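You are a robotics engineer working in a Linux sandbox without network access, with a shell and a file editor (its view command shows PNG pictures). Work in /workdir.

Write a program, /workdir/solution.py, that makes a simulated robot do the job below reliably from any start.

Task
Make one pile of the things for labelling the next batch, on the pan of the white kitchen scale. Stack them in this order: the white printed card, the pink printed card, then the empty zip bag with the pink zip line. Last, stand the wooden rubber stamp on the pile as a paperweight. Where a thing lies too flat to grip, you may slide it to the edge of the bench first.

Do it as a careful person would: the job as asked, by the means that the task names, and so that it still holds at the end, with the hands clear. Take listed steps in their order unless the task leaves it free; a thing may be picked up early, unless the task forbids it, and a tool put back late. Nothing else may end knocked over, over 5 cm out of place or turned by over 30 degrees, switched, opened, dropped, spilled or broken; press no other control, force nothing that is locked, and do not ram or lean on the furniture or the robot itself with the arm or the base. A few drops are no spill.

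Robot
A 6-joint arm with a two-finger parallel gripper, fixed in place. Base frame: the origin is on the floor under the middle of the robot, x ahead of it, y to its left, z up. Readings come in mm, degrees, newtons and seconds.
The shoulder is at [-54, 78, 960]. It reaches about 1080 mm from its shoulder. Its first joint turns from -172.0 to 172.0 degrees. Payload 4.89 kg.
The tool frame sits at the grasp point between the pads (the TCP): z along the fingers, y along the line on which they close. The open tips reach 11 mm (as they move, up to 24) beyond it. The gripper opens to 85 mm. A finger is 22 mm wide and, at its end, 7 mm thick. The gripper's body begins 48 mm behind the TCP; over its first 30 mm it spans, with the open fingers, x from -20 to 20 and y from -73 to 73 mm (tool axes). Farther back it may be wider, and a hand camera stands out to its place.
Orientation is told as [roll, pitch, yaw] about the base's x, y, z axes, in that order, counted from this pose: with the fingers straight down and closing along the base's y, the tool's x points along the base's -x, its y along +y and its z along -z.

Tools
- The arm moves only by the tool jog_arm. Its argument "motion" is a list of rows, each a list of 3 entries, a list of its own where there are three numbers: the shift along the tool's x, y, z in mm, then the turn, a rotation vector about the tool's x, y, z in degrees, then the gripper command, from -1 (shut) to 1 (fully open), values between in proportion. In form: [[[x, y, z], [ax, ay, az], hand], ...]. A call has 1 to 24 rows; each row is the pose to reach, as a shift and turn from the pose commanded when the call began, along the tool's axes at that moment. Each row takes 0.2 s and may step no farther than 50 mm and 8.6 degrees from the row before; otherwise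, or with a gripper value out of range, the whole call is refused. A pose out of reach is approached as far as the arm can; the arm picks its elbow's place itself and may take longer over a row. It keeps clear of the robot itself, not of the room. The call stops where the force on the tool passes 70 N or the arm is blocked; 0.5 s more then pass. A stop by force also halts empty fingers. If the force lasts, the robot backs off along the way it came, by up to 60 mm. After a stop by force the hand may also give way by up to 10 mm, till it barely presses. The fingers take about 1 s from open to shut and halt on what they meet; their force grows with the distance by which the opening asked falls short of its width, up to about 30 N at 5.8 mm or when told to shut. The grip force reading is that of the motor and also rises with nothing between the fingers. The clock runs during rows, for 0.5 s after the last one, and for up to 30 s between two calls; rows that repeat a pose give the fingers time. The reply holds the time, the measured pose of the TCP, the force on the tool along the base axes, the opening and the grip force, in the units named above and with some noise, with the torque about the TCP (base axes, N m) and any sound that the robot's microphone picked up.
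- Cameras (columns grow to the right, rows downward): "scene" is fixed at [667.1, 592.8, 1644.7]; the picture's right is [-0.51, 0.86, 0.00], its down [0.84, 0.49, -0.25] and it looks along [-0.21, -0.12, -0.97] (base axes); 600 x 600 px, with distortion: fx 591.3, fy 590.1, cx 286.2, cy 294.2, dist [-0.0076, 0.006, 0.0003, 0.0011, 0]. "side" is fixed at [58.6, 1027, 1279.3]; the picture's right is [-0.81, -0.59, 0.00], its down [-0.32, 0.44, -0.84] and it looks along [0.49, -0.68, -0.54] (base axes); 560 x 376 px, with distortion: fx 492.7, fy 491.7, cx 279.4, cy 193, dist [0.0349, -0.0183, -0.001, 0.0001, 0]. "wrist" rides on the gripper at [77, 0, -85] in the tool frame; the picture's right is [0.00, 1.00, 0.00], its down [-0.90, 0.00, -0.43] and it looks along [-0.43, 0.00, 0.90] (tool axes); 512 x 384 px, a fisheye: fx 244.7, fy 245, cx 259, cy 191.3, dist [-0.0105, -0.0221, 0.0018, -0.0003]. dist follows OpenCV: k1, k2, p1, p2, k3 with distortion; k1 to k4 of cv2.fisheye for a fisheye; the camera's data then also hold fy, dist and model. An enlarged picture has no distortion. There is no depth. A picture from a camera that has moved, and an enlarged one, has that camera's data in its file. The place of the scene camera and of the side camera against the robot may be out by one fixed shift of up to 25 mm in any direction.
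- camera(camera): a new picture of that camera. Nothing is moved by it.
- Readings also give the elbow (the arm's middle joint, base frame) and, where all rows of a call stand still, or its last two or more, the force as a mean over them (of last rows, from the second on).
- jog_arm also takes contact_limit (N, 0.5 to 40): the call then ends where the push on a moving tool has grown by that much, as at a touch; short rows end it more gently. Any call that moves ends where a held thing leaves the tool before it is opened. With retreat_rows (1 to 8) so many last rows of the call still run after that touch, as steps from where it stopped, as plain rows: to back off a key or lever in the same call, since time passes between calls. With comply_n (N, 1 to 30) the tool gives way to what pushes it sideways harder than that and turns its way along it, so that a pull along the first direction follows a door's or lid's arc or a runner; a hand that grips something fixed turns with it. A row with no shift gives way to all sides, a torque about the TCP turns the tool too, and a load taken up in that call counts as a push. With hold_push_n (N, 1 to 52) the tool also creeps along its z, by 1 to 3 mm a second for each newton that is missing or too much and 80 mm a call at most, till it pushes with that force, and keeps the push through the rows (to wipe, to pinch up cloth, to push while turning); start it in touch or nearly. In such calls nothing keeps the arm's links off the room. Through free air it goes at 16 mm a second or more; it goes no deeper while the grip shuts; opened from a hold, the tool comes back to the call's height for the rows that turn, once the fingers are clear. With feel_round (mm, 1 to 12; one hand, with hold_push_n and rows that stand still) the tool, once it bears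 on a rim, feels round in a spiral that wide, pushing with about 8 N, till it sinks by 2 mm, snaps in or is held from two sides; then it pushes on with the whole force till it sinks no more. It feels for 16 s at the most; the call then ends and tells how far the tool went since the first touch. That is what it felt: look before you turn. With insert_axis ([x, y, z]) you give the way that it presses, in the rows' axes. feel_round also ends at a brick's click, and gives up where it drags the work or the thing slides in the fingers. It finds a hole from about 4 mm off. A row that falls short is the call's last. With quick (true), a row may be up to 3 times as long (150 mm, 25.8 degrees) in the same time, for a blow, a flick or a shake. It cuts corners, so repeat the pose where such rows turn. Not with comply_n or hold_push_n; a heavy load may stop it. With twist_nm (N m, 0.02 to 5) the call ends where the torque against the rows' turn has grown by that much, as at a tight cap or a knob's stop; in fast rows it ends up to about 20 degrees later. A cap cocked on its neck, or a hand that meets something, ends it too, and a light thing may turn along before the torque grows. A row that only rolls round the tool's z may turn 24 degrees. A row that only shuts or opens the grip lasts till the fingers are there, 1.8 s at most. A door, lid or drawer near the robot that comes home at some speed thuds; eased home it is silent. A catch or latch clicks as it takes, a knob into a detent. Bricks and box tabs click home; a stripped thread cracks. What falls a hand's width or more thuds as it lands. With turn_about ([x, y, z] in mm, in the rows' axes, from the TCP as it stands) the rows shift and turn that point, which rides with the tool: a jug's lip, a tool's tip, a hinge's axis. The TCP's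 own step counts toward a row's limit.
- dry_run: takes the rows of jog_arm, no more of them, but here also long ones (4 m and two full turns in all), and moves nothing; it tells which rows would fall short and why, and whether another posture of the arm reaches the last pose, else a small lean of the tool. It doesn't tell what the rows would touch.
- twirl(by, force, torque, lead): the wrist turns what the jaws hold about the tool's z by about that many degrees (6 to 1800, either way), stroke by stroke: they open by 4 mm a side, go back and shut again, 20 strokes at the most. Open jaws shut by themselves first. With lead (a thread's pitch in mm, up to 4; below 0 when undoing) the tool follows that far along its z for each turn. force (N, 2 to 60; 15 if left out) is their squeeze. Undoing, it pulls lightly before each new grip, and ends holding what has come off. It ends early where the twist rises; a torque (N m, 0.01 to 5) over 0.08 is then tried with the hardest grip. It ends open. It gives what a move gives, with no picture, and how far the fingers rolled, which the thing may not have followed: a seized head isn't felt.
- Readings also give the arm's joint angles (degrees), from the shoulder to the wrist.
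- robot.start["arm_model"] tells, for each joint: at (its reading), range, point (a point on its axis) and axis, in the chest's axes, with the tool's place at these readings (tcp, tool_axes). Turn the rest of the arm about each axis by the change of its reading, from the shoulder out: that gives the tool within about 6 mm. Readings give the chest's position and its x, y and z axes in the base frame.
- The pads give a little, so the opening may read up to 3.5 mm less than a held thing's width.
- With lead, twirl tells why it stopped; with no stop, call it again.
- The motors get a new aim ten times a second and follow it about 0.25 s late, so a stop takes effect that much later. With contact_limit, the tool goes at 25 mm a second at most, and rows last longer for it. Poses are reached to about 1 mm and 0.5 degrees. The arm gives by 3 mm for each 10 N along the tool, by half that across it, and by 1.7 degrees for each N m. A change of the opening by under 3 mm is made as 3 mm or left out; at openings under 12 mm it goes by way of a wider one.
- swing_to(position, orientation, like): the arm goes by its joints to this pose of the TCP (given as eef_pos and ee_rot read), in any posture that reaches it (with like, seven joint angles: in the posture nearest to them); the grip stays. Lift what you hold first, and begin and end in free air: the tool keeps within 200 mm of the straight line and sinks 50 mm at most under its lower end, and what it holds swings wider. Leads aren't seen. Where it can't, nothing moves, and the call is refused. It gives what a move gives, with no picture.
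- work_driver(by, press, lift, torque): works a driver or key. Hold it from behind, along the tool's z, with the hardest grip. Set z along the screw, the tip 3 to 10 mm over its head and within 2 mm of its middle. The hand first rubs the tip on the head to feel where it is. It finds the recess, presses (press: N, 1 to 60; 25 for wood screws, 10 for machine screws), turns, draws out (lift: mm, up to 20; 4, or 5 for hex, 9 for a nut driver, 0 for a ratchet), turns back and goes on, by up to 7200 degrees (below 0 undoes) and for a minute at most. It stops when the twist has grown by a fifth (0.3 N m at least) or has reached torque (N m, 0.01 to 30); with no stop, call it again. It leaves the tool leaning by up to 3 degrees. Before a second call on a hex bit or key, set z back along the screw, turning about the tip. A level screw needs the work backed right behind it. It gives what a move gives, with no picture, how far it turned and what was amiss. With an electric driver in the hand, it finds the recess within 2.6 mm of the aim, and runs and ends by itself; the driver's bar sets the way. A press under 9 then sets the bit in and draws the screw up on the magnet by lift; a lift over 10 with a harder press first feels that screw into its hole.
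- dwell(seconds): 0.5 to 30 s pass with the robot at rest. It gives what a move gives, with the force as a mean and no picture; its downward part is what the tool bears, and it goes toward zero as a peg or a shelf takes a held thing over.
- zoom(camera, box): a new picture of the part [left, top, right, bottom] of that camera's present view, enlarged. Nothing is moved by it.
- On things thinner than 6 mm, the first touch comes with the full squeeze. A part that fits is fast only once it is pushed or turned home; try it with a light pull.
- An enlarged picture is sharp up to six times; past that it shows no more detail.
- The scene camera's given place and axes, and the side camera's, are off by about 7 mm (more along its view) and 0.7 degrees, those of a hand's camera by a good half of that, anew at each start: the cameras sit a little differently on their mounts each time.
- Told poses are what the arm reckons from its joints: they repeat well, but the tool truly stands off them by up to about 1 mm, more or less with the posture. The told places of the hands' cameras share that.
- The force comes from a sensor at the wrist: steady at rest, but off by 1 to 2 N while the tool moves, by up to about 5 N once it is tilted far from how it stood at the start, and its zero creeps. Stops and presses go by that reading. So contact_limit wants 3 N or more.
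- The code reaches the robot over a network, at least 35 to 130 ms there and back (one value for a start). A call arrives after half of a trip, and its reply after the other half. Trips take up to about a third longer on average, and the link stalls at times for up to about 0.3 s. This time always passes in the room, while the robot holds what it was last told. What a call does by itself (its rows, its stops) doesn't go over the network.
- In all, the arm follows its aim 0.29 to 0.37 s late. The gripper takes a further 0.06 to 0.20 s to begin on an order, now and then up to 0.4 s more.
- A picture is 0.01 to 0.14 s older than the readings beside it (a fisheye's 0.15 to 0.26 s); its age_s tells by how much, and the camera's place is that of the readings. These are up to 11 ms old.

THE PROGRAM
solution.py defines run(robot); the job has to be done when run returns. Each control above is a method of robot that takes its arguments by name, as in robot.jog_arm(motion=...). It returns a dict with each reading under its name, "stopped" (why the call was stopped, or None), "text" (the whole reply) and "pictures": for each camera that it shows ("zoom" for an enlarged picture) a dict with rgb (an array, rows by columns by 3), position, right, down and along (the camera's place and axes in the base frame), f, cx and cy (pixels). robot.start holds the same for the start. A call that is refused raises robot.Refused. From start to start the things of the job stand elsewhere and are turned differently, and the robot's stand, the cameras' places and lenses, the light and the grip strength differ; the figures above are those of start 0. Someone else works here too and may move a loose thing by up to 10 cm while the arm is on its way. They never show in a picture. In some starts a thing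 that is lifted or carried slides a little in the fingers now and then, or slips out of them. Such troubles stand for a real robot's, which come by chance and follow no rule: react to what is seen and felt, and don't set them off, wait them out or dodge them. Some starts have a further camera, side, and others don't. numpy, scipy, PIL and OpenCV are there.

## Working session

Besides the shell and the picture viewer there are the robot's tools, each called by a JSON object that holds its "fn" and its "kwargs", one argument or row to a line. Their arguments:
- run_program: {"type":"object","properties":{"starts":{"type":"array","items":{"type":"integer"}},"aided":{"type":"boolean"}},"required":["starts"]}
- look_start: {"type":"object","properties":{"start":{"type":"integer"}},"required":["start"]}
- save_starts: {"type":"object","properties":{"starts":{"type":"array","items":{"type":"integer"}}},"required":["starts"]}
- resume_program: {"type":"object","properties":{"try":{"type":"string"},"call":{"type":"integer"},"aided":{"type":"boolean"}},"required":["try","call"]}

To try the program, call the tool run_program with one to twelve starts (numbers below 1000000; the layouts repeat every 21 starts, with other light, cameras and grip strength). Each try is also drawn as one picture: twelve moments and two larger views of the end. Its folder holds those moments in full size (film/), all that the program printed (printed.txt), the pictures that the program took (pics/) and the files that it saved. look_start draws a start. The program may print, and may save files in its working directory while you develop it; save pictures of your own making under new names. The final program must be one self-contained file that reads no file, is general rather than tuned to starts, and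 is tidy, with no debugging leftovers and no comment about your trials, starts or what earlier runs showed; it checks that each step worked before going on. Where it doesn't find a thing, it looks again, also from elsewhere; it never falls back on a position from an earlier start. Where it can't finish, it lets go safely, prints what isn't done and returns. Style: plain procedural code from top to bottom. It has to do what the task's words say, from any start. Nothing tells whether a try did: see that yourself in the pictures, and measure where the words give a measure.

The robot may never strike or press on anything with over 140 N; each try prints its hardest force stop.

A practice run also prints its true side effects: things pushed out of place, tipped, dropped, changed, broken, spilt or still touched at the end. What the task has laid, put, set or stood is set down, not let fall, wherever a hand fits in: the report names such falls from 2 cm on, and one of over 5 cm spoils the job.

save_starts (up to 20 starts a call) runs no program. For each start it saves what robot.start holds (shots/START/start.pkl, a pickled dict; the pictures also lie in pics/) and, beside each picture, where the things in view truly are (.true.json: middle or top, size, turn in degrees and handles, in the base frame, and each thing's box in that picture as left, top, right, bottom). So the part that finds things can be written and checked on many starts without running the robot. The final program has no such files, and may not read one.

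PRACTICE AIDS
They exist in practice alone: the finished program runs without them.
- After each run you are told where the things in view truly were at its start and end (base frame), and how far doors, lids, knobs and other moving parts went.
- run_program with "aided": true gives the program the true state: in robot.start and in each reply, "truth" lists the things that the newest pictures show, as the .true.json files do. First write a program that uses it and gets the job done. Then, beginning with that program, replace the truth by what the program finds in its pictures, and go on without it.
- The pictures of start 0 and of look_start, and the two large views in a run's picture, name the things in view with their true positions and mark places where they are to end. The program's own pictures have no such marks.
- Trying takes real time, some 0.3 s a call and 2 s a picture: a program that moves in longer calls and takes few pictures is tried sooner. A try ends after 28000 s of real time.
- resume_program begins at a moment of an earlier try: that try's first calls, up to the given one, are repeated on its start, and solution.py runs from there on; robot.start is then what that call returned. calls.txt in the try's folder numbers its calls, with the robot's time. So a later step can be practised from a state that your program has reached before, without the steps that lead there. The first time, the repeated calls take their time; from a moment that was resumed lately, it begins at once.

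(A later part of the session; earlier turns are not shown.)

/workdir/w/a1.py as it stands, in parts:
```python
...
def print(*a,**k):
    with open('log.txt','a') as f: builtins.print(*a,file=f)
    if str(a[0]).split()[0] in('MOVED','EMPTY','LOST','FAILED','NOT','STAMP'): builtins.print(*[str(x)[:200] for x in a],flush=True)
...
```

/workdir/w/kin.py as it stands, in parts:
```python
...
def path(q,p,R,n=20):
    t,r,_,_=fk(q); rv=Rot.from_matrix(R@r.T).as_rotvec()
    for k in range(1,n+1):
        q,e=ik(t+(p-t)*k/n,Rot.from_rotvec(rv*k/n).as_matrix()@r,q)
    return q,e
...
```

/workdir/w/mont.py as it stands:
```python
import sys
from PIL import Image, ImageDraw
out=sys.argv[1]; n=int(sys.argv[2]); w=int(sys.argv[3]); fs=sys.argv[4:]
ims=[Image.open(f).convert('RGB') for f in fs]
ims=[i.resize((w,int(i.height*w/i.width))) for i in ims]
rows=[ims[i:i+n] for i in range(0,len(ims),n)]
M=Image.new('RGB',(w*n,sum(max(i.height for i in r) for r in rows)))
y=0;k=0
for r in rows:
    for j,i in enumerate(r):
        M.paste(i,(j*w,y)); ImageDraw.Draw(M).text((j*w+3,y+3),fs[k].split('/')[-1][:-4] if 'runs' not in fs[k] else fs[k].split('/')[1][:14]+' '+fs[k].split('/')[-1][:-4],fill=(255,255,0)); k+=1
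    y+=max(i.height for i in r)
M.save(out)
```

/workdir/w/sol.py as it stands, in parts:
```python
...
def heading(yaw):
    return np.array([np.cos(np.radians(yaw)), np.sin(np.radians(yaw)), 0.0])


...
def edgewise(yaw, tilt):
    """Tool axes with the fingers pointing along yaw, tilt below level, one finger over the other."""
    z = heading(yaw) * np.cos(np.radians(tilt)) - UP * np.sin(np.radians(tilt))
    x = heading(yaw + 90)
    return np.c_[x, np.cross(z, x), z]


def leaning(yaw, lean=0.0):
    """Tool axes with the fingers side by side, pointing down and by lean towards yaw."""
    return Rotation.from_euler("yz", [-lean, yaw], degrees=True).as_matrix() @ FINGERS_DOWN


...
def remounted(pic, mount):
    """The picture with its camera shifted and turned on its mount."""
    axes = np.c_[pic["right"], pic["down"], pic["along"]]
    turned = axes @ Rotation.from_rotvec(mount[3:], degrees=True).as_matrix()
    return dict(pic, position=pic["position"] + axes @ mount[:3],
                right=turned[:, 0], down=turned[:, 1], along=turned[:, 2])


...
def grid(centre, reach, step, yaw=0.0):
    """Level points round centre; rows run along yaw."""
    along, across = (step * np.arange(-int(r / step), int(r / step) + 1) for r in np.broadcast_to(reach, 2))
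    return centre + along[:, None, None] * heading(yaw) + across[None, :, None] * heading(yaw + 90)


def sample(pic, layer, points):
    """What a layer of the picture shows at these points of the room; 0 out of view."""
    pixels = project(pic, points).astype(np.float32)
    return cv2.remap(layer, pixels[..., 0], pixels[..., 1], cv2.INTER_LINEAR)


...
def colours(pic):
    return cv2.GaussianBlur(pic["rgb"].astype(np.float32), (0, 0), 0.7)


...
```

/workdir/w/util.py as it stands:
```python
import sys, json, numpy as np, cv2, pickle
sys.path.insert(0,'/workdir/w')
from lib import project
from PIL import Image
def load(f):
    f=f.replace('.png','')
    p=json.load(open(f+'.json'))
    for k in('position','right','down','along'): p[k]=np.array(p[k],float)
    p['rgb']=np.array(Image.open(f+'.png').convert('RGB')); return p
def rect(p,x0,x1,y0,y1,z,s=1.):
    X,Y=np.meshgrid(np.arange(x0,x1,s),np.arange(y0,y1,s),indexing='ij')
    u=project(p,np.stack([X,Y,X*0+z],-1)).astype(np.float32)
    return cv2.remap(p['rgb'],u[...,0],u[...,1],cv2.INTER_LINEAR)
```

```bash
cd /workdir && cat runs/019_start33/calls.txt | sed -n '1,24p' | cut -c1-160; python3 - <<'E'
import glob, numpy as np
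from PIL import Image
for f in sorted(glob.glob('runs/019_start33/pics/*zoom.png')):
    a=np.array(Image.open(f).convert('RGB')).reshape(-1,3)
    print(f[-12:-9], Image.open(f).size, np.percentile(a,[5,25,50,90],axis=0).astype(int).tolist())
E
```

```text
1 1.1 s jog_arm
2 1.2 s camera
3 4.5 s jog_arm
4 4.7 s camera
5 8.4 s jog_arm
6 8.5 s camera
7 12.0 s jog_arm
8 12.1 s camera
9 12.6 s zoom
10 12.7 s zoom
11 12.8 s zoom
12 12.9 s zoom
13 13.1 s zoom
14 13.2 s zoom
15 13.3 s zoom
16 13.4 s zoom
17 13.6 s zoom
18 17.5 s jog_arm
19 17.6 s camera
20 22.0 s jog_arm
21 22.1 s camera
22 24.1 s jog_arm
23 25.8 s jog_arm
24 25.9 s camera
010 (512, 512) [[40, 65, 38], [50, 73, 46], [62, 84, 56], [255, 254, 247]]
011 (512, 512) [[252, 219, 216], [254, 228, 224], [255, 234, 229], [255, 244, 239]]
012 (512, 512) [[253, 226, 223], [254, 237, 232], [255, 242, 237], [255, 253, 248]]
013 (512, 512) [[237, 195, 192], [254, 205, 200], [255, 209, 205], [255, 218, 214]]
014 (512, 512) [[40, 63, 38], [49, 71, 45], [231, 213, 201], [255, 255, 251]]
015 (512, 512) [[244, 225, 206], [254, 237, 217], [255, 244, 224], [255, 254, 235]]
016 (512, 512) [[253, 248, 227], [254, 254, 239], [255, 255, 247], [255, 255, 255]]
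017 (512, 512) [[252, 232, 212], [254, 244, 223], [255, 252, 231], [255, 255, 242]]
019 (512, 512) [[43, 66, 41], [52, 75, 48], [63, 85, 57], [255, 255, 255]]
034 (512, 512) [[253, 243, 222], [254, 254, 235], [255, 255, 250], [255, 255, 255]]
035 (512, 512) [[253, 253, 234], [254, 254, 248], [255, 255, 254], [255, 255, 255]]
036 (512, 512) [[253, 253, 246], [254, 254, 254], [255, 255, 255], [255, 255, 255]]
047 (512, 512) [[199, 185, 171], [254, 250, 229], [255, 255, 247], [255, 255, 255]]
048 (512, 512) [[217, 204, 190], [254, 254, 252], [255, 255, 255], [255, 255, 255]]
049 (512, 512) [[206, 192, 178], [254, 254, 239], [255, 255, 254], [255, 255, 255]]
074 (512, 512) [[39, 56, 35], [50, 72, 47], [103, 105, 78], [255, 255, 250]]
075 (512, 512) [[221, 205, 187], [227, 210, 192], [242, 224, 206], [255, 255, 246]]
083 (512, 512) [[38, 57, 35], [50, 73, 46], [249, 232, 212], [255, 255, 254]]
084 (512, 512) [[253, 248, 228], [254, 254, 250], [255, 255, 254], [255, 255, 255]]
085 (512, 512) [[253, 246, 226], [254, 254, 249], [255, 255, 254], [255, 255, 255]]
086 (512, 512) [[253, 249, 229], [254, 254, 251], [255, 255, 254], [255, 255, 255]]
093 (512, 512) [[34, 52, 32], [45, 67, 42], [245, 228, 210], [255, 253, 237]]
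094 (512, 512) [[253, 244, 224], [254, 254, 244], [255, 255, 250], [255, 255, 255]]
095 (512, 512) [[252, 236, 217], [254, 253, 236], [255, 255, 242], [255, 255, 250]]
096 (512, 512) [[253, 253, 253], [254, 254, 254], [255, 255, 255], [255, 255, 255]]
104 (512, 512) [[38, 57, 35], [50, 74, 47], [254, 250, 231], [255, 255, 253]]
105 (512, 512) [[253, 253, 241], [254, 254, 254], [255, 255, 255], [255, 255, 255]]
106 (512, 512) [[253, 253, 252], [254, 254, 254], [255, 255, 255], [255, 255, 255]]
107 (512, 512) [[250, 234, 215], [254, 251, 234], [255, 254, 240], [255, 255, 248]]
114 (512, 512) [[38, 57, 35], [50, 73, 46], [254, 248, 230], [255, 255, 249]]
115 (512, 512) [[253, 252, 232], [254, 254, 252], [255, 255, 254], [255, 255, 255]]
116 (512, 512) [[253, 251, 231], [254, 254, 251], [255, 255, 254], [255, 255, 255]]
117 (512, 512) [[253, 253, 246], [254, 254, 254], [255, 255, 255], [255, 255, 255]]
124 (512, 512) [[37, 55, 34], [48, 70, 45], [254, 241, 223], [255, 255, 242]]
125 (512, 512) [[253, 253, 245], [254, 254, 254], [255, 255, 255], [255, 255, 255]]
126 (512, 512) [[253, 253, 238], [254, 254, 250], [255, 255, 254], [255, 255, 255]]
127 (512, 512) [[253, 253, 239], [254, 254, 252], [255, 255, 254], [255, 255, 255]]
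134 (512, 512) [[39, 58, 36], [51, 74, 47], [254, 252, 234], [255, 255, 252]]
135 (512, 512) [[253, 253, 249], [254, 254, 254], [255, 255, 255], [255, 255, 255]]
136 (512, 512) [[253, 253, 252], [254, 254, 254], [255, 255, 255], [255, 255, 255]]
137 (512, 512) [[253, 253, 244], [254, 254, 254], [255, 255, 255], [255, 255, 255]]
147 (512, 512) [[39, 56, 36], [50, 73, 47], [89, 93, 76], [255, 255, 253]]
148 (512, 512) [[253, 238, 219], [254, 254, 239], [255, 255, 245], [255, 255, 254]]
149 (512, 512) [[253, 251, 231], [254, 254, 252], [255, 255, 254], [255, 255, 255]]
150 (512, 512) [[253, 240, 221], [254, 254, 241], [255, 255, 247], [255, 255, 255]]
163 (512, 512) [[156, 132, 131], [254, 245, 241], [255, 247, 243], [255, 249, 245]]
164 (512, 512) [[162, 137, 137], [254, 253, 249], [255, 255, 251], [255, 255, 254]]
165 (512, 512) [[168, 143, 142], [254, 254, 254], [255, 255, 255], [255, 255, 255]]
166 (512, 512) [[40, 56, 37], [48, 74, 46], [55, 80, 51], [255, 247, 243]]
167 (512, 512) [[129, 109, 108], [254, 244, 240], [255, 246, 242], [255, 249, 245]]
168 (512, 512) [[132, 112, 112], [254, 252, 248], [255, 254, 250], [255, 255, 253]]
169 (512, 512) [[128, 108, 108], [254, 244, 240], [255, 246, 242], [255, 249, 245]]
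172 (512, 512) [[48, 75, 46], [146, 123, 121], [255, 248, 244], [255, 253, 249]]
173 (512, 512) [[49, 76, 47], [147, 124, 122], [255, 250, 246], [255, 255, 251]]
174 (512, 512) [[50, 77, 47], [149, 126, 124], [255, 253, 249], [255, 255, 254]]
175 (512, 512) [[41, 66, 40], [48, 74, 45], [54, 78, 50], [255, 240, 235]]
176 (512, 512) [[48, 76, 46], [128, 109, 107], [255, 248, 244], [255, 253, 249]]
177 (512, 512) [[51, 79, 48], [133, 114, 112], [255, 254, 253], [255, 255, 255]]
178 (512, 512) [[48, 76, 46], [129, 110, 107], [255, 249, 244], [255, 253, 249]]
179 (512, 512) [[43, 70, 42], [49, 77, 47], [59, 84, 55], [255, 252, 248]]
180 (512, 512) [[44, 57, 42], [51, 78, 48], [57, 83, 53], [254, 254, 254]]
181 (512, 512) [[43, 44, 38], [55, 82, 52], [68, 91, 63], [255, 255, 255]]
183 (512, 512) [[38, 55, 35], [50, 74, 47], [66, 86, 61], [255, 255, 249]]
184 (512, 512) [[36, 52, 34], [62, 73, 63], [254, 253, 235], [255, 255, 255]]
185 (512, 512) [[37, 54, 35], [63, 74, 64], [254, 254, 240], [255, 255, 255]]
186 (512, 512) [[41, 59, 39], [69, 81, 70], [254, 254, 254], [255, 255, 255]]
187 (512, 512) [[253, 253, 242], [254, 254, 250], [255, 255, 253], [255, 255, 255]]
188 (512, 512) [[253, 251, 236], [254, 254, 244], [255, 255, 246], [255, 255, 255]]
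189 (512, 512) [[253, 251, 236], [254, 254, 244], [255, 255, 246], [255, 255, 255]]
190 (512, 512) [[50, 78, 48], [151, 128, 126], [255, 254, 251], [255, 255, 255]]
191 (512, 512) [[49, 76, 46], [147, 124, 122], [255, 249, 245], [255, 254, 250]]
192 (512, 512) [[48, 74, 46], [145, 122, 120], [255, 245, 241], [255, 250, 246]]
193 (512, 512) [[40, 62, 38], [47, 72, 45], [53, 78, 49], [254, 240, 235]]
194 (512, 512) [[50, 77, 47], [140, 119, 117], [255, 254, 250], [255, 255, 254]]
195 (512, 512) [[52, 81, 50], [145, 124, 122], [255, 254, 254], [255, 255, 255]]
196 (512, 512) [[48, 76, 46], [137, 117, 115], [255, 249, 245], [255, 254, 250]]
197 (512, 512) [[35, 41, 27], [48, 69, 43], [178, 156, 73], [255, 255, 254]]
198 (512, 512) [[253, 250, 236], [254, 254, 243], [255, 255, 246], [255, 255, 255]]
199 (512, 512) [[253, 252, 237], [254, 254, 245], [255, 255, 248], [255, 255, 255]]
200 (512, 512) [[253, 253, 241], [254, 254, 249], [255, 255, 252], [255, 255, 255]]
201 (512, 512) [[36, 52, 34], [57, 71, 54], [254, 254, 236], [255, 255, 255]]
202 (512, 512) [[37, 54, 35], [58, 73, 56], [254, 254, 241], [255, 255, 255]]
203 (512, 512) [[37, 54, 35], [58, 73, 55], [254, 254, 240], [255, 255, 255]]
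206 (512, 512) [[49, 75, 47], [254, 211, 206], [255, 223, 218], [255, 250, 245]]
226 (512, 512) [[253, 230, 226], [254, 254, 253], [255, 255, 254], [255, 255, 255]]
227 (512, 512) [[252, 220, 215], [254, 246, 241], [255, 248, 243], [255, 250, 245]]
228 (512, 512) [[252, 212, 208], [254, 238, 233], [255, 239, 235], [255, 241, 237]]
229 (512, 512) [[38, 52, 35], [45, 66, 41], [51, 74, 47], [254, 243, 254]]
230 (512, 512) [[253, 226, 222], [254, 253, 248], [255, 254, 250], [255, 255, 252]]
231 (512, 512) [[252, 220, 215], [254, 246, 241], [255, 247, 243], [255, 249, 245]]
232 (512, 512) [[252, 215, 210], [254, 240, 235], [255, 242, 237], [255, 244, 239]]
233 (512, 512) [[42, 65, 39], [46, 70, 42], [50, 72, 44], [108, 76, 51]]
237 (512, 512) [[45, 60, 42], [211, 182, 178], [255, 246, 241], [255, 254, 249]]
238 (512, 512) [[39, 52, 36], [192, 160, 156], [255, 220, 216], [255, 227, 222]]
256 (512, 512) [[39, 56, 36], [51, 73, 47], [90, 93, 76], [255, 255, 249]]
257 (512, 512) [[253, 232, 228], [254, 253, 248], [255, 255, 254], [255, 255, 255]]
258 (512, 512) [[253, 224, 221], [254, 245, 240], [255, 252, 247], [255, 255, 255]]
259 (512, 512) [[251, 201, 197], [254, 219, 215], [255, 225, 221], [255, 234, 230]]
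271 (512, 512) [[38, 46, 36], [51, 76, 48], [67, 88, 61], [255, 255, 255]]
295 (512, 512) [[38, 55, 35], [49, 71, 46], [92, 94, 74], [255, 255, 246]]
303 (512, 512) [[38, 55, 35], [49, 70, 45], [90, 92, 74], [255, 255, 245]]
```

View /workdir/runs/019_start33/pics/000_side.png

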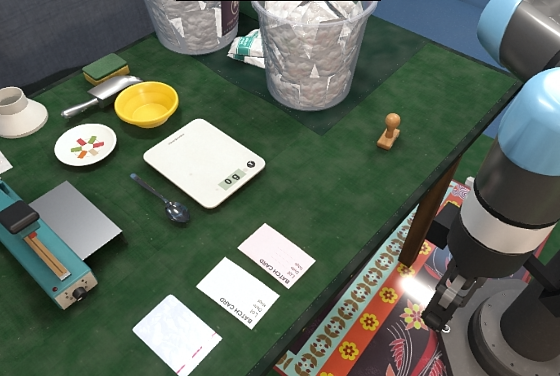

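```bash
cd /workdir && cat w/kin.py; ls runs/019_start33/film; python3 w/mont.py /tmp/m.png 6 200 runs/019_start33/pics/{010,011,013,014,015,016,163,166,175,256,257,259}_zoom.png; grep -n "bucket\|tub" runs/019_start33/printed.txt | head; python3 - <<'E'
import json
t=json.load(open('/workdir/shots/33/pics/000_scene.true.json')) if __import__('os').path.exists('/workdir/shots/33/pics/000_scene.true.json') else None
if t is None:
    import glob; print(glob.glob('/workdir/shots/33/*'), glob.glob('/workdir/shots/33/pics/*'))
else:
    for x in (t['things'] if isinstance(t,dict) else t):
        if 'cracker' not in x['name']: print({k:v for k,v in x.items() if k in('name','centre','top','size','top_z')})
E
```

```text
import numpy as np, pickle
from scipy.spatial.transform import Rotation as Rot
s=pickle.load(open('/workdir/shots/0/start.pkl','rb')); M=s['arm_model']
IDX=[0,1,3,4,5,6]
P=np.array(M['point'])[IDX]+[0,0,960]; A=np.array(M['axis'])[IDX]; A/=np.linalg.norm(A,axis=1)[:,None]
Q0=np.array(M['at'])[IDX]; T0=np.array(M['tcp'])+[0,0,960]; R0=np.array(M['tool_axes']).T
RANGE=np.array(M['range'])[IDX]
def fk(q):
    R=np.eye(3); t=np.zeros(3); pts=[]; ax=[]
    for p,a,d in zip(P,A,np.radians(q-Q0)):
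        pts.append(R@p+t); ax.append(R@a)
        r=Rot.from_rotvec(a*d).as_matrix()
        t=R@(p-r@p)+t; R=R@r
    return R@T0+t,R@R0,np.array(pts),np.array(ax)
def ik(p,R,q):
    q=q.copy()
    for i in range(100):
        t,r,pts,ax=fk(q)
        e=np.r_[p-t,300*Rot.from_matrix(R@r.T).as_rotvec()]
        if np.linalg.norm(e)<.05: break
        J=np.vstack([np.cross(ax,t-pts).T,300*ax.T])
        d=np.linalg.solve(J.T@J+25*np.eye(6),J.T@e)
        d*=min(1,.15/abs(d).max())
        q+=np.degrees(d)
    return q,np.linalg.norm(e)
def side(yaw,tilt,cam=1):
    y,t=np.radians([yaw,tilt])
    z=np.array([np.cos(y)*np.cos(t),np.sin(y)*np.cos(t),-np.sin(t)])
    x=cam*np.array([-np.sin(y),np.cos(y),0])
    return np.c_[x,np.cross(z,x),z]
def path(q,p,R,n=20):
    t,r,_,_=fk(q); rv=Rot.from_matrix(R@r.T).as_rotvec()
    for k in range(1,n+1):
        q,e=ik(t+(p-t)*k/n,Rot.from_rotvec(rv*k/n).as_matrix()@r,q)
    return q,e
if __name__=='__main__':
    np.set_printoptions(precision=0,suppress=True,linewidth=200)
    for cam in (1,-1):
      for p,yaw,tilt in [((x,y,720),yaw,tilt) for x,y in[(290,460),(290,780),(390,460),(390,780)] for yaw,tilt in [(0,15),(0,30),(30,10),(45,10)]]+[((x,y,750),yaw,tilt) for x,y in[(665,495),(765,395)] for yaw,tilt in [(0,30),(0,40),(30,40)]]:
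        q,e=path(Q0,np.array([p[0],p[1],900.]),side(yaw,90,cam))
        q,e=path(q,np.array(p,float),side(yaw,tilt,cam))
        t,r,pts,ax=fk(q)
        print(cam,p,yaw,tilt,q,round(e),'elb',pts[2],'w1',pts[3],'w2',pts[4],'wc',t-242*r[:,2])
00_0s.png
01_13s.png
02_42s.png
03_61s.png
04_88s.png
05_104s.png
06_131s.png
07_155s.png
08_196s.png
09_231s.png
10_290s.png
11_333s.png
{'name': 'spare white card', 'centre': [490.0, 660.0, 722.0], 'top_z': 723.0}
{'name': 'kitchen scale pan', 'top': [773.0, 495.0, 738.0], 'size': [146.0, 140.0]}
{'name': 'batch card', 'centre': [490.0, 560.0, 722.0], 'top_z': 723.0}
{'name': 'large zip bag', 'centre': [508.0, 780.0, 721.0], 'top_z': 722.0}
{'name': 'rubber stamp', 'centre': [502.0, 173.0, 759.0], 'size': [62.0, 32.0, 78.0]}
```

View /tmp/m.png

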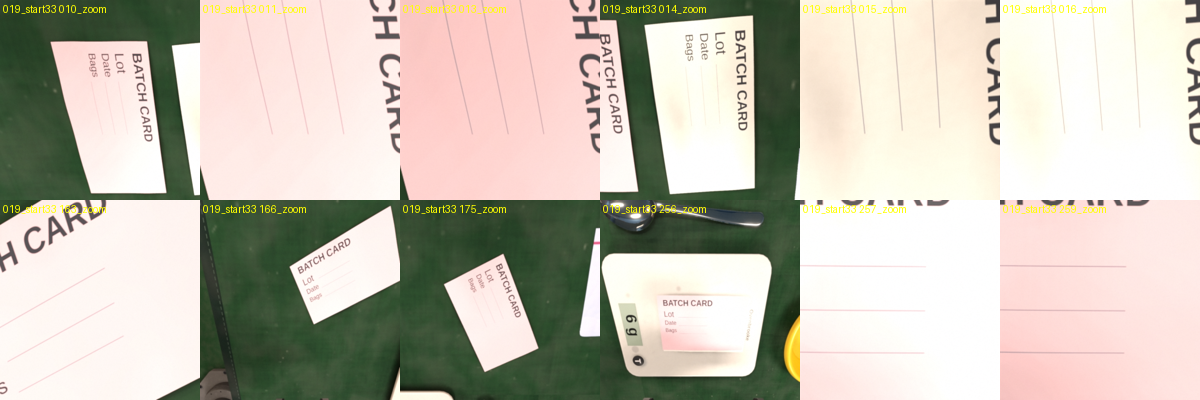

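```bash
cd /workdir && cat > w/t7.py <<'E'
import sys; sys.path.insert(0,'/workdir/w')
import numpy as np, cv2, glob, re, ast
from util import load
import sol
def tint(close, centre, yaw, lo, hi):
    rgb = sol.sample(close, sol.colours(close), sol.grid(centre,(56,31),.5,yaw)).reshape(-1,3)
    rgb = rgb[(rgb.max(1)<hi)&(rgb[:,1]>lo)]
    if len(rgb)<5: return np.nan,len(rgb)
    return float(np.median((rgb[:,0]+rgb[:,2])/(rgb[:,1]+1)-2)), len(rgb)
for d in sys.argv[1:]:
    try: L=open(d+'/log.txt').read().split('\n')
    except: continue
    Z=sorted(glob.glob(d+'/pics/*zoom.png')); zi=[i for i,l in enumerate(L) if re.match(r'   #\d+ zoom',l)]
    ms=[ast.literal_eval(l.split('mount')[1].strip()) for l in L if l.startswith('    mount')]
    if not ms: continue
    m=np.array(ms[-1]); out=[]
    for f,i in zip(Z,zi):
        if L[i+1].startswith('  has_zip_line = False') and L[i-1].startswith('  outlines'):
            c,y,_=ast.literal_eval(L[i-1].split('=')[1].rsplit('(',1)[0].strip())[0]
            p=sol.remounted(load(f),m); c=np.array(c)
            old=[l for l in L[i:i+7] if 'pinkness' in l][0].split()[2]
            out.append((c[1],'y%d old %s new '%(c[1],old)+' '.join('%.2f(%d)'%tint(p,c,y,lo,hi) for lo,hi in((0,245),(100,245),(0,200)))))
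        elif L[i+1].startswith('  marked_places') and 'card' in L[i+1] and '= [[[' in L[i+1]:
            c,y,s=ast.literal_eval(L[i+1].split('=')[1].rsplit('(',1)[0].strip())[0]
            p=sol.remounted(load(f),m); c=np.array(c)
            if s>.88: out.append((9999,'%s@%d,%d %.2f/%.2f/%.2f'%(L[i+1].split("'")[1][0],c[0],c[1],*[tint(p,c,y,lo,hi)[0] for lo,hi in((0,245),(100,245),(0,200))])))
    print(d[5:],' | '.join(o for _,o in sorted(out,key=lambda o:o[0])))
E
python3 w/t7.py runs/01[3-9]* 2>&1 | cut -c1-330
```

```text
013_start15 y509 old 0.2 new 0.20(28125) 0.20(27427) 0.20(14754) | y609 old -0.02 new -0.02(28125) -0.02(27421) -0.02(17953) | w@773,444 -0.02/-0.02/-0.03
013_start16 y560 old 0.2 new 0.20(28087) 0.20(27355) 0.18(1967) | y660 old -0.04 new -0.04(23379) -0.04(22810) -0.03(1497) | w@724,493 -0.04/-0.04/-0.04
014_start17 y459 old 0.21 new 0.21(28125) 0.21(27327) 0.18(1493) | y460 old 0.21 new 0.21(28125) 0.21(27192) 0.19(1950) | y559 old -0.02 new -0.02(28125) -0.02(27378) -0.01(1867) | y559 old -0.02 new -0.02(28125) -0.02(27290) -0.02(4726) | w@774,395 -0.02/-0.02/-0.02 | p@773,395 0.21/0.21/0.20
014_start18 y510 old 0.2 new 0.24(5503) 0.24(5070) 0.22(1276) | y609 old 0.0 new 0.00(12981) 0.00(12482) 0.02(1332) | w@724,442 -0.00/-0.00/-0.00 | p@724,444 0.24/0.24/0.22 | p@723,445 0.25/0.24/0.25 | p@724,444 0.24/0.24/0.21
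015_start19 y509 old 0.22 new 0.22(28125) 0.22(27162) 0.22(25335) | y608 old -0.02 new -0.02(28125) -0.02(27426) -0.02(15101) | w@721,442 -0.02/-0.02/-0.01 | p@725,444 0.21/0.21/0.22
015_start20 y459 old 0.2 new 0.19(28125) 0.19(27347) 0.20(22888) | y559 old -0.04 new -0.04(28125) -0.04(27502) -0.04(15399) | w@722,393 -0.04/-0.04/-0.04 | p@724,393 0.19/0.19/0.19
015_start21 y560 old 0.18 new 0.18(28125) 0.18(27324) 0.18(6542) | y659 old -0.06 new -0.05(28125) -0.05(27258) -0.05(28059) | w@776,491 -0.06/-0.06/-0.06 | p@776,493 0.18/0.18/0.18
015_start22 y459 old 0.2 new 0.20(28125) 0.20(27546) 0.19(1784) | y559 old -0.03 new -0.03(28125) -0.03(27595) -0.03(3565) | w@821,393 -0.04/-0.04/-0.04 | p@825,393 0.20/0.20/0.20
015_start23 y460 old 0.19 new 0.18(28125) 0.18(27216) 0.17(2620) | y559 old -0.05 new -0.05(27937) -0.05(27174) -0.05(2637) | w@772,392 -0.06/-0.06/-0.05 | p@776,395 0.17/0.17/0.18
015_start24 y509 old 0.17 new 0.17(28125) 0.17(27285) 0.17(4846) | y609 old -0.06 new -0.06(28125) -0.06(27234) -0.06(20617) | w@776,441 -0.06/-0.06/-0.06 | p@776,442 0.17/0.17/0.17
015_start25 y510 old 0.2 new 0.20(20434) 0.20(19812) 0.18(1459) | y610 old -0.02 new -0.02(23673) -0.02(23025) -0.01(1476) | w@725,445 -0.02/-0.02/-0.02 | p@724,445 0.17/0.17/0.21
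015_start26 y460 old 0.22 new 0.21(28125) 0.21(27084) 0.21(28125) | y559 old -0.02 new -0.02(28125) -0.02(27209) -0.02(28125) | w@775,393 -0.03/-0.03/-0.03 | p@776,393 0.20/0.20/0.21
015_start27 y508 old 0.24 new 0.24(23848) 0.24(23337) 0.22(1578) | y609 old -0.0 new -0.00(23468) -0.00(23006) 0.01(1541) | w@720,442 -0.00/-0.00/-0.00 | p@725,444 0.22/0.22/0.24
015_start28 y460 old 0.21 new 0.20(1958) 0.20(1667) 0.20(1114) | y560 old -0.01 new -0.01(23266) -0.01(22753) 0.00(1738) | w@822,393 -0.01/-0.01/-0.01 | p@823,394 0.24/0.24/0.19
015_start29 y459 old 0.21 new 0.21(28125) 0.21(27592) 0.21(5180) | y559 old -0.03 new -0.03(28125) -0.03(27591) -0.03(14467) | w@723,394 -0.03/-0.03/-0.03 | p@727,395 0.21/0.21/0.21
015_start30 y460 old 0.14 new 0.12(28125) 0.12(27463) 0.12(1837) | y560 old -0.08 new -0.08(28125) -0.08(27547) -0.07(1847) | w@823,393 -0.08/-0.08/-0.08 | p@826,394 0.14/0.14/0.13
016_start24 y509 old 0.17 new 0.17(28125) 0.17(27270) 0.17(4650) | y609 old -0.06 new -0.06(28125) -0.06(27235) -0.06(20592)
016_start26 y459 old 0.22 new 0.21(28125) 0.21(27096) 0.21(28125) | y559 old -0.02 new -0.02(28125) -0.02(27229) -0.02(28125)
016_start29 y459 old 0.21 new 0.21(28125) 0.21(27588) 0.21(5192) | y559 old -0.03 new -0.03(28125) -0.03(27594) -0.03(14475)
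017_start24 y509 old 0.17 new 0.17(28125) 0.17(27281) 0.17(4819) | y609 old -0.06 new -0.06(28125) -0.06(27287) -0.06(20710)
017_start26 y459 old 0.22 new 0.21(28125) 0.21(27096) 0.21(28125) | y559 old -0.02 new -0.02(28125) -0.02(27230) -0.02(28125)
017_start29 y459 old 0.21 new 0.21(28125) 0.21(27579) 0.21(4878) | y559 old -0.03 new -0.03(28125) -0.03(27589) -0.03(14223)
018_start22 y459 old 0.2 new 0.20(28125) 0.20(27536) 0.19(1808) | y559 old -0.03 new -0.03(28125) -0.03(27589) -0.03(3394)
018_start25 y510 old 0.2 new 0.20(20928) 0.20(20268) 0.18(1425) | y610 old -0.02 new -0.02(23272) -0.02(22620) -0.00(1435)
018_start26 y460 old 0.22 new 0.21(28125) 0.21(27087) 0.21(28125) | y560 old -0.02 new -0.02(28125) -0.02(27209) -0.02(28125)
018_start30 y460 old 0.14 new 0.12(28125) 0.12(27463) 0.12(1772) | y560 old -0.08 new -0.08(28125) -0.08(27545) -0.07(1813)
019_start31 y509 old 0.21 new 0.21(28125) 0.21(27356) 0.20(2860) | y609 old -0.03 new -0.03(21845) -0.03(21197) -0.02(1791) | w@772,445 -0.03/-0.03/-0.03 | p@776,444 0.20/0.20/0.21
019_start32 y559 old 0.19 new 0.19(28125) 0.19(27513) 0.19(5325) | y659 old -0.05 new -0.05(28124) -0.05(27661) -0.04(1780) | w@772,493 -0.05/-0.05/-0.05 | p@773,494 0.19/0.19/0.19
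019_start33 y561 old 0.21 new 0.16(1738) 0.16(1632) 0.17(914) | y661 old -0.04 new -0.01(1697) -0.02(1434) -0.00(1012) | w@770,463 -0.01/-0.01/-0.02 | w@767,459 -0.02/-0.02/-0.02 | w@765,456 -0.03/-0.03/-0.02 | w@763,451 -0.02/-0.02/-0.02 | w@762,447 -0.03/-0.03/-0.02 | w@762,447 -0.03/-0.03/-0.02 | w@761,446 -0.03/-0.03/-0.02 |
019_start34 y510 old 0.18 new 0.17(28125) 0.17(27447) 0.15(1733) | y609 old -0.06 new -0.06(28125) -0.06(27383) -0.05(18942) | w@822,442 -0.06/-0.06/-0.06 | p@826,442 0.17/0.17/0.18
```

```bash
cd /workdir && python3 w/t7.py runs/019_start33 | cut -c330-; python3 - <<'E'
import sys; sys.path.insert(0,'/workdir/w')
import numpy as np, kin, sol
np.set_printoptions(precision=0,suppress=True,linewidth=200)
print(kin.P, kin.A.round(2)*100, kin.Q0, kin.T0, sep='\n')
from scipy.spatial.transform import Rotation as R
def show(name,p,ax):
    q,e=kin.path(kin.Q0,np.array([p[0],p[1],900.]),ax); q,e=kin.path(q,np.array(p,float),ax)
    t,r,pts,a=kin.fk(q)
    print(name,p,q,round(e),'elb',pts[2],'j4',pts[3],'j5',pts[4],'j6',pts[5],'a4',a[3]*100)
show('press',(770,464,765),sol.edgewise(0,90))
show('press',(762,447,763),sol.edgewise(0,90))
show('press',(774,494,763),sol.edgewise(0,90))
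show('press75',(770,464,765),sol.edgewise(0,75))
show('stamp',(774,495,800),sol.leaning(0,20))
show('stamp',(824,395,800),sol.leaning(0,20))
show('stamp',(724,395,800),sol.leaning(0,20))
show('lay',(715,495,765),sol.edgewise(0,46))
show('lay',(665,395,765),sol.edgewise(0,46))
show('drag',(490,460,745),sol.edgewise(0,90))
show('drag',(600,420,745),sol.edgewise(0,90))
E
```

```text
| w@774,494 -0.02/-0.02/-0.02 | p@549,627 0.12/0.12/0.16 | p@549,628 0.16/0.16/0.18 | p@773,495 -0.03/-0.03/-0.03 | p@549,629 0.15/0.15/0.17 | p@774,495 -0.02/-0.02/-0.02 | p@395,628 0.16/0.16/0.21 | p@776,496 0.14/0.14/0.16
[[  60.    0.  960.]
 [ -54.   78.  960.]
 [  40.  -17. 1384.]
 [ 248.  289. 1257.]
 [ 143.  361. 1257.]
 [ 200.  443. 1157.]]
[[   0.    0.  100.]
 [ -83.   56.    0.]
 [ -83.   56.    0.]
 [  83.  -56.    0.]
 [ -56.  -83.   -0.]
 [   0.    0. -100.]]
[ 56.  -3. 112. 109.  90.  56.]
[ 200.  443. 1015.]
press (770, 464, 765) [ 24.  62.  51. 113.  90. 114.] 0 elb [ 400.  160. 1158.] j4 [ 730.  307. 1007.] j5 [ 679.  423. 1007.] j6 [770. 464. 907.] a4 [ 41. -91.  -0.]
press (762, 447, 763) [ 23.  60.  56. 115.  90. 113.] 0 elb [ 395.  151. 1174.] j4 [ 720.  291. 1005.] j5 [ 670.  408. 1005.] j6 [762. 447. 905.] a4 [ 39. -92.  -0.]
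press (774, 494, 763) [ 26.  66.  43. 109.  90. 116.] 0 elb [ 406.  175. 1134.] j4 [ 739.  336. 1005.] j5 [ 684.  451. 1005.] j6 [774. 494. 905.] a4 [ 44. -90.   0.]
press75 (770, 464, 765) [ 26.  58.  65. 136.  97. 115.] 0 elb [ 379.  163. 1188.] j4 [675. 307. 975.] j5 [620. 421. 975.] j6 [733. 464. 902.] a4 [ 44. -90.   0.]
stamp (774, 495, 800) [ 28.  57.  63. 138.  99.  27.] 0 elb [ 369.  176. 1192.] j4 [668. 338. 997.] j5 [607. 450. 997.] j6 [725. 495. 934.] a4 [ 48. -88.   0.]
stamp (824, 395, 800) [ 20.  55.  67. 141.  97.  19.] 0 elb [ 385.  128. 1203.] j4 [696. 243. 995.] j5 [652. 362. 995.] j6 [775. 395. 934.] a4 [ 35. -94.   0.]
stamp (724, 395, 800) [ 23.  46.  86. 150.  98.  22.] 0 elb [ 336.  126. 1258.] j4 [604. 241. 996.] j5 [554. 358. 996.] j6 [675. 395. 934.] a4 [ 39. -92.   0.]
lay (715, 495, 765) [ 34.  58.  84. 180. 113. 116.] 0 elb [ 354.  209. 1185.] j4 [554. 346. 877.] j5 [482. 451. 877.] j6 [616. 495. 867.] a4 [ 56. -83.   0.]
lay (665, 395, 765) [ 29.  51. 104. 195. 110. 112.] 0 elb [ 345.  166. 1229.] j4 [491. 247. 875.] j5 [430. 358. 875.] j6 [566. 395. 867.] a4 [ 48. -87.  -0.]
drag (490, 460, 745) [ 35.  39. 102. 141.  90. 125.] 0 elb [ 276.  158. 1291.] j4 [480. 299. 987.] j5 [408. 403. 987.] j6 [490. 460. 887.] a4 [ 57. -82.  -0.]
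drag (600, 420, 745) [ 27.  44.  91. 135.  90. 117.] 0 elb [ 321.  138. 1266.] j4 [567. 262. 987.] j5 [511. 375. 987.] j6 [600. 420. 887.] a4 [ 45. -89.  -0.]
```

View /workdir/runs/019_start33/film/06_131s.png

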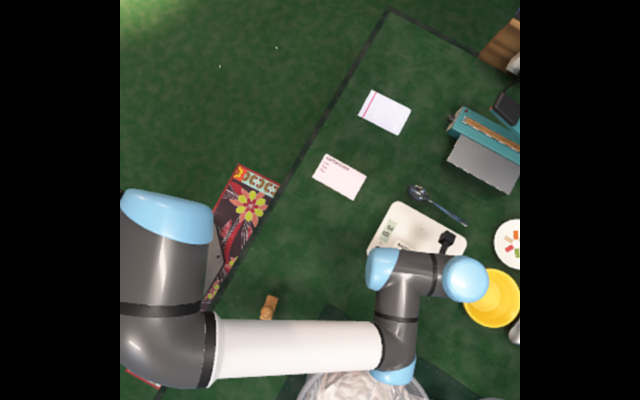

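```bash
cd /workdir && cat > w/clear.py <<'E'
import sys; sys.path.insert(0,'/workdir/w')
import numpy as np, kin, sol, json
def layouts():
    for s in range(21):
        T={}
        for cam in('scene','side','wrist'):
            try: t=json.load(open(f'/workdir/shots/{s}/pics/000_{cam}.true.json'))
            except: continue
            for x in (t['things'] if isinstance(t,dict) else t): T[x['name']]=np.array(x.get('centre',x.get('top')))
        yield s,T
def body(q):
    t,r,p,a=kin.fk(q)
    S=[]
    for u in np.linspace(0,1,12): S.append((p[2]+u*(p[3]-p[2]),39))
    out=[]
    for c,rad in S: out.append(np.r_[c,rad])
    def cyl(c0,c1,rad):
        ax=(c1-c0)/np.linalg.norm(c1-c0); u=np.cross(ax,[.1,.2,1]); u/=np.linalg.norm(u); v=np.cross(ax,u)
        for k in np.linspace(0,1,6):
            for th in np.arange(0,6.28,.4): out.append(np.r_[c0+k*(c1-c0)+(rad-8)*(np.cos(th)*u+np.sin(th)*v),8])
    cyl(p[3]+49*a[3],p[4],40)
    wc=t-242*r[:,2]; d=(wc-p[4])/np.linalg.norm(wc-p[4])
    cyl(p[4]-49*d,wc,40); cyl(wc-49*r[:,2],t-60*r[:,2],42)
    out.append(np.r_[t+77*r[:,0]-85*r[:,2],30])
    return np.array(out)
def clearance(p,ax,bucket):
    q,e=kin.ik(np.array(p,float),ax,SEED(p,ax)); B=body(q)
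    rad=147-25*np.clip((968-B[:,2])/248,0,1)
    dr=np.hypot(*(B[:,:2]-bucket).T)-rad; dz=B[:,2]-968
    return (np.hypot(np.maximum(dr,0),np.maximum(dz,0))+np.minimum(np.maximum(dr,dz),0)-B[:,3]).min(), B[:-1,2].min(), e
def SEED(p,ax):
    yaw=np.degrees(np.arctan2(-ax[1,0],-ax[0,0])); b=np.degrees(np.arctan2(p[1],p[0]))
    return np.array([b-8,50,75,125,90,b-8-yaw])
if __name__=='__main__':
    L=list(layouts())
    print([ (T['rubber stamp'][:2]-T['spare white card'][:2]).astype(int).tolist() for s,T in L if 'rubber stamp' in T and 'spare white card' in T])
    for yaw,lean in [(0,20),(0,30),(-30,20),(-30,30),(-45,25),(-60,20),(-90,20)]:
        ax=sol.leaning(yaw,lean); a=[];b=[];c=[];d=[]
        for s,T in L:
            if 'rubber stamp' not in T: continue
            w=T['kitchen scale pan'][:2]-[283,-165]; bu=w+[265,-550]; st=T['rubber stamp']
            a.append(clearance([*st[:2],782],ax,bu)[0]); pan=T['kitchen scale pan']
            b.append(clearance([*pan[:2],802],ax,bu)[0])
            for th in range(0,360,60):
                v=80*sol.heading(th)[:2]
                if np.hypot(*(st[:2]+v-bu))>165: c.append(clearance([*(st[:2]+v),782],ax,bu)[0])
            d.append(clearance([pan[0],pan[1]-80,802],ax,bu)[0])
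        print(yaw,lean,'stamp',np.sort(a)[:4].round(),'pan',np.sort(b)[:2].round(),'moved stamp <0: %.2f'%np.mean(np.array(c)<0),round(min(c)),'pan-80',np.sort(d)[[0,-1]].round())
E
python3 w/clear.py
```

```text
[[34, -321], [-27, -314], [93, -266], [-19, -509], [-33, -280], [5, -340], [-56, -348], [128, -296], [50, -348], [28, -364], [76, -477], [7, -554], [12, -487], [-59, -579], [70, -339], [-80, -333], [-83, -547], [-49, -281], [-65, -233], [40, -439], [162, -328]]
0 20 stamp [47. 60. 94. 94.] pan [36. 39.] moved stamp <0: 0.02 -9 pan-80 [-10.  -5.]
0 30 stamp [ 58.  84. 105. 116.] pan [51. 55.] moved stamp <0: 0.00 4 pan-80 [-10.   8.]
-30 20 stamp [48. 50. 90. 96.] pan [70. 72.] moved stamp <0: 0.01 -8 pan-80 [ 6. 20.]
-30 30 stamp [ 60.  76. 108. 111.] pan [91. 94.] moved stamp <0: 0.00 13 pan-80 [30. 44.]
-45 25 stamp [ 52.  55.  98. 101.] pan [97. 98.] moved stamp <0: 0.01 0 pan-80 [29. 43.]
-60 20 stamp [38. 43. 80. 93.] pan [98. 98.] moved stamp <0: 0.01 -7 pan-80 [32. 39.]
-90 20 stamp [26. 36. 64. 77.] pan [103. 103.] moved stamp <0: 0.01 0 pan-80 [50. 51.]
```

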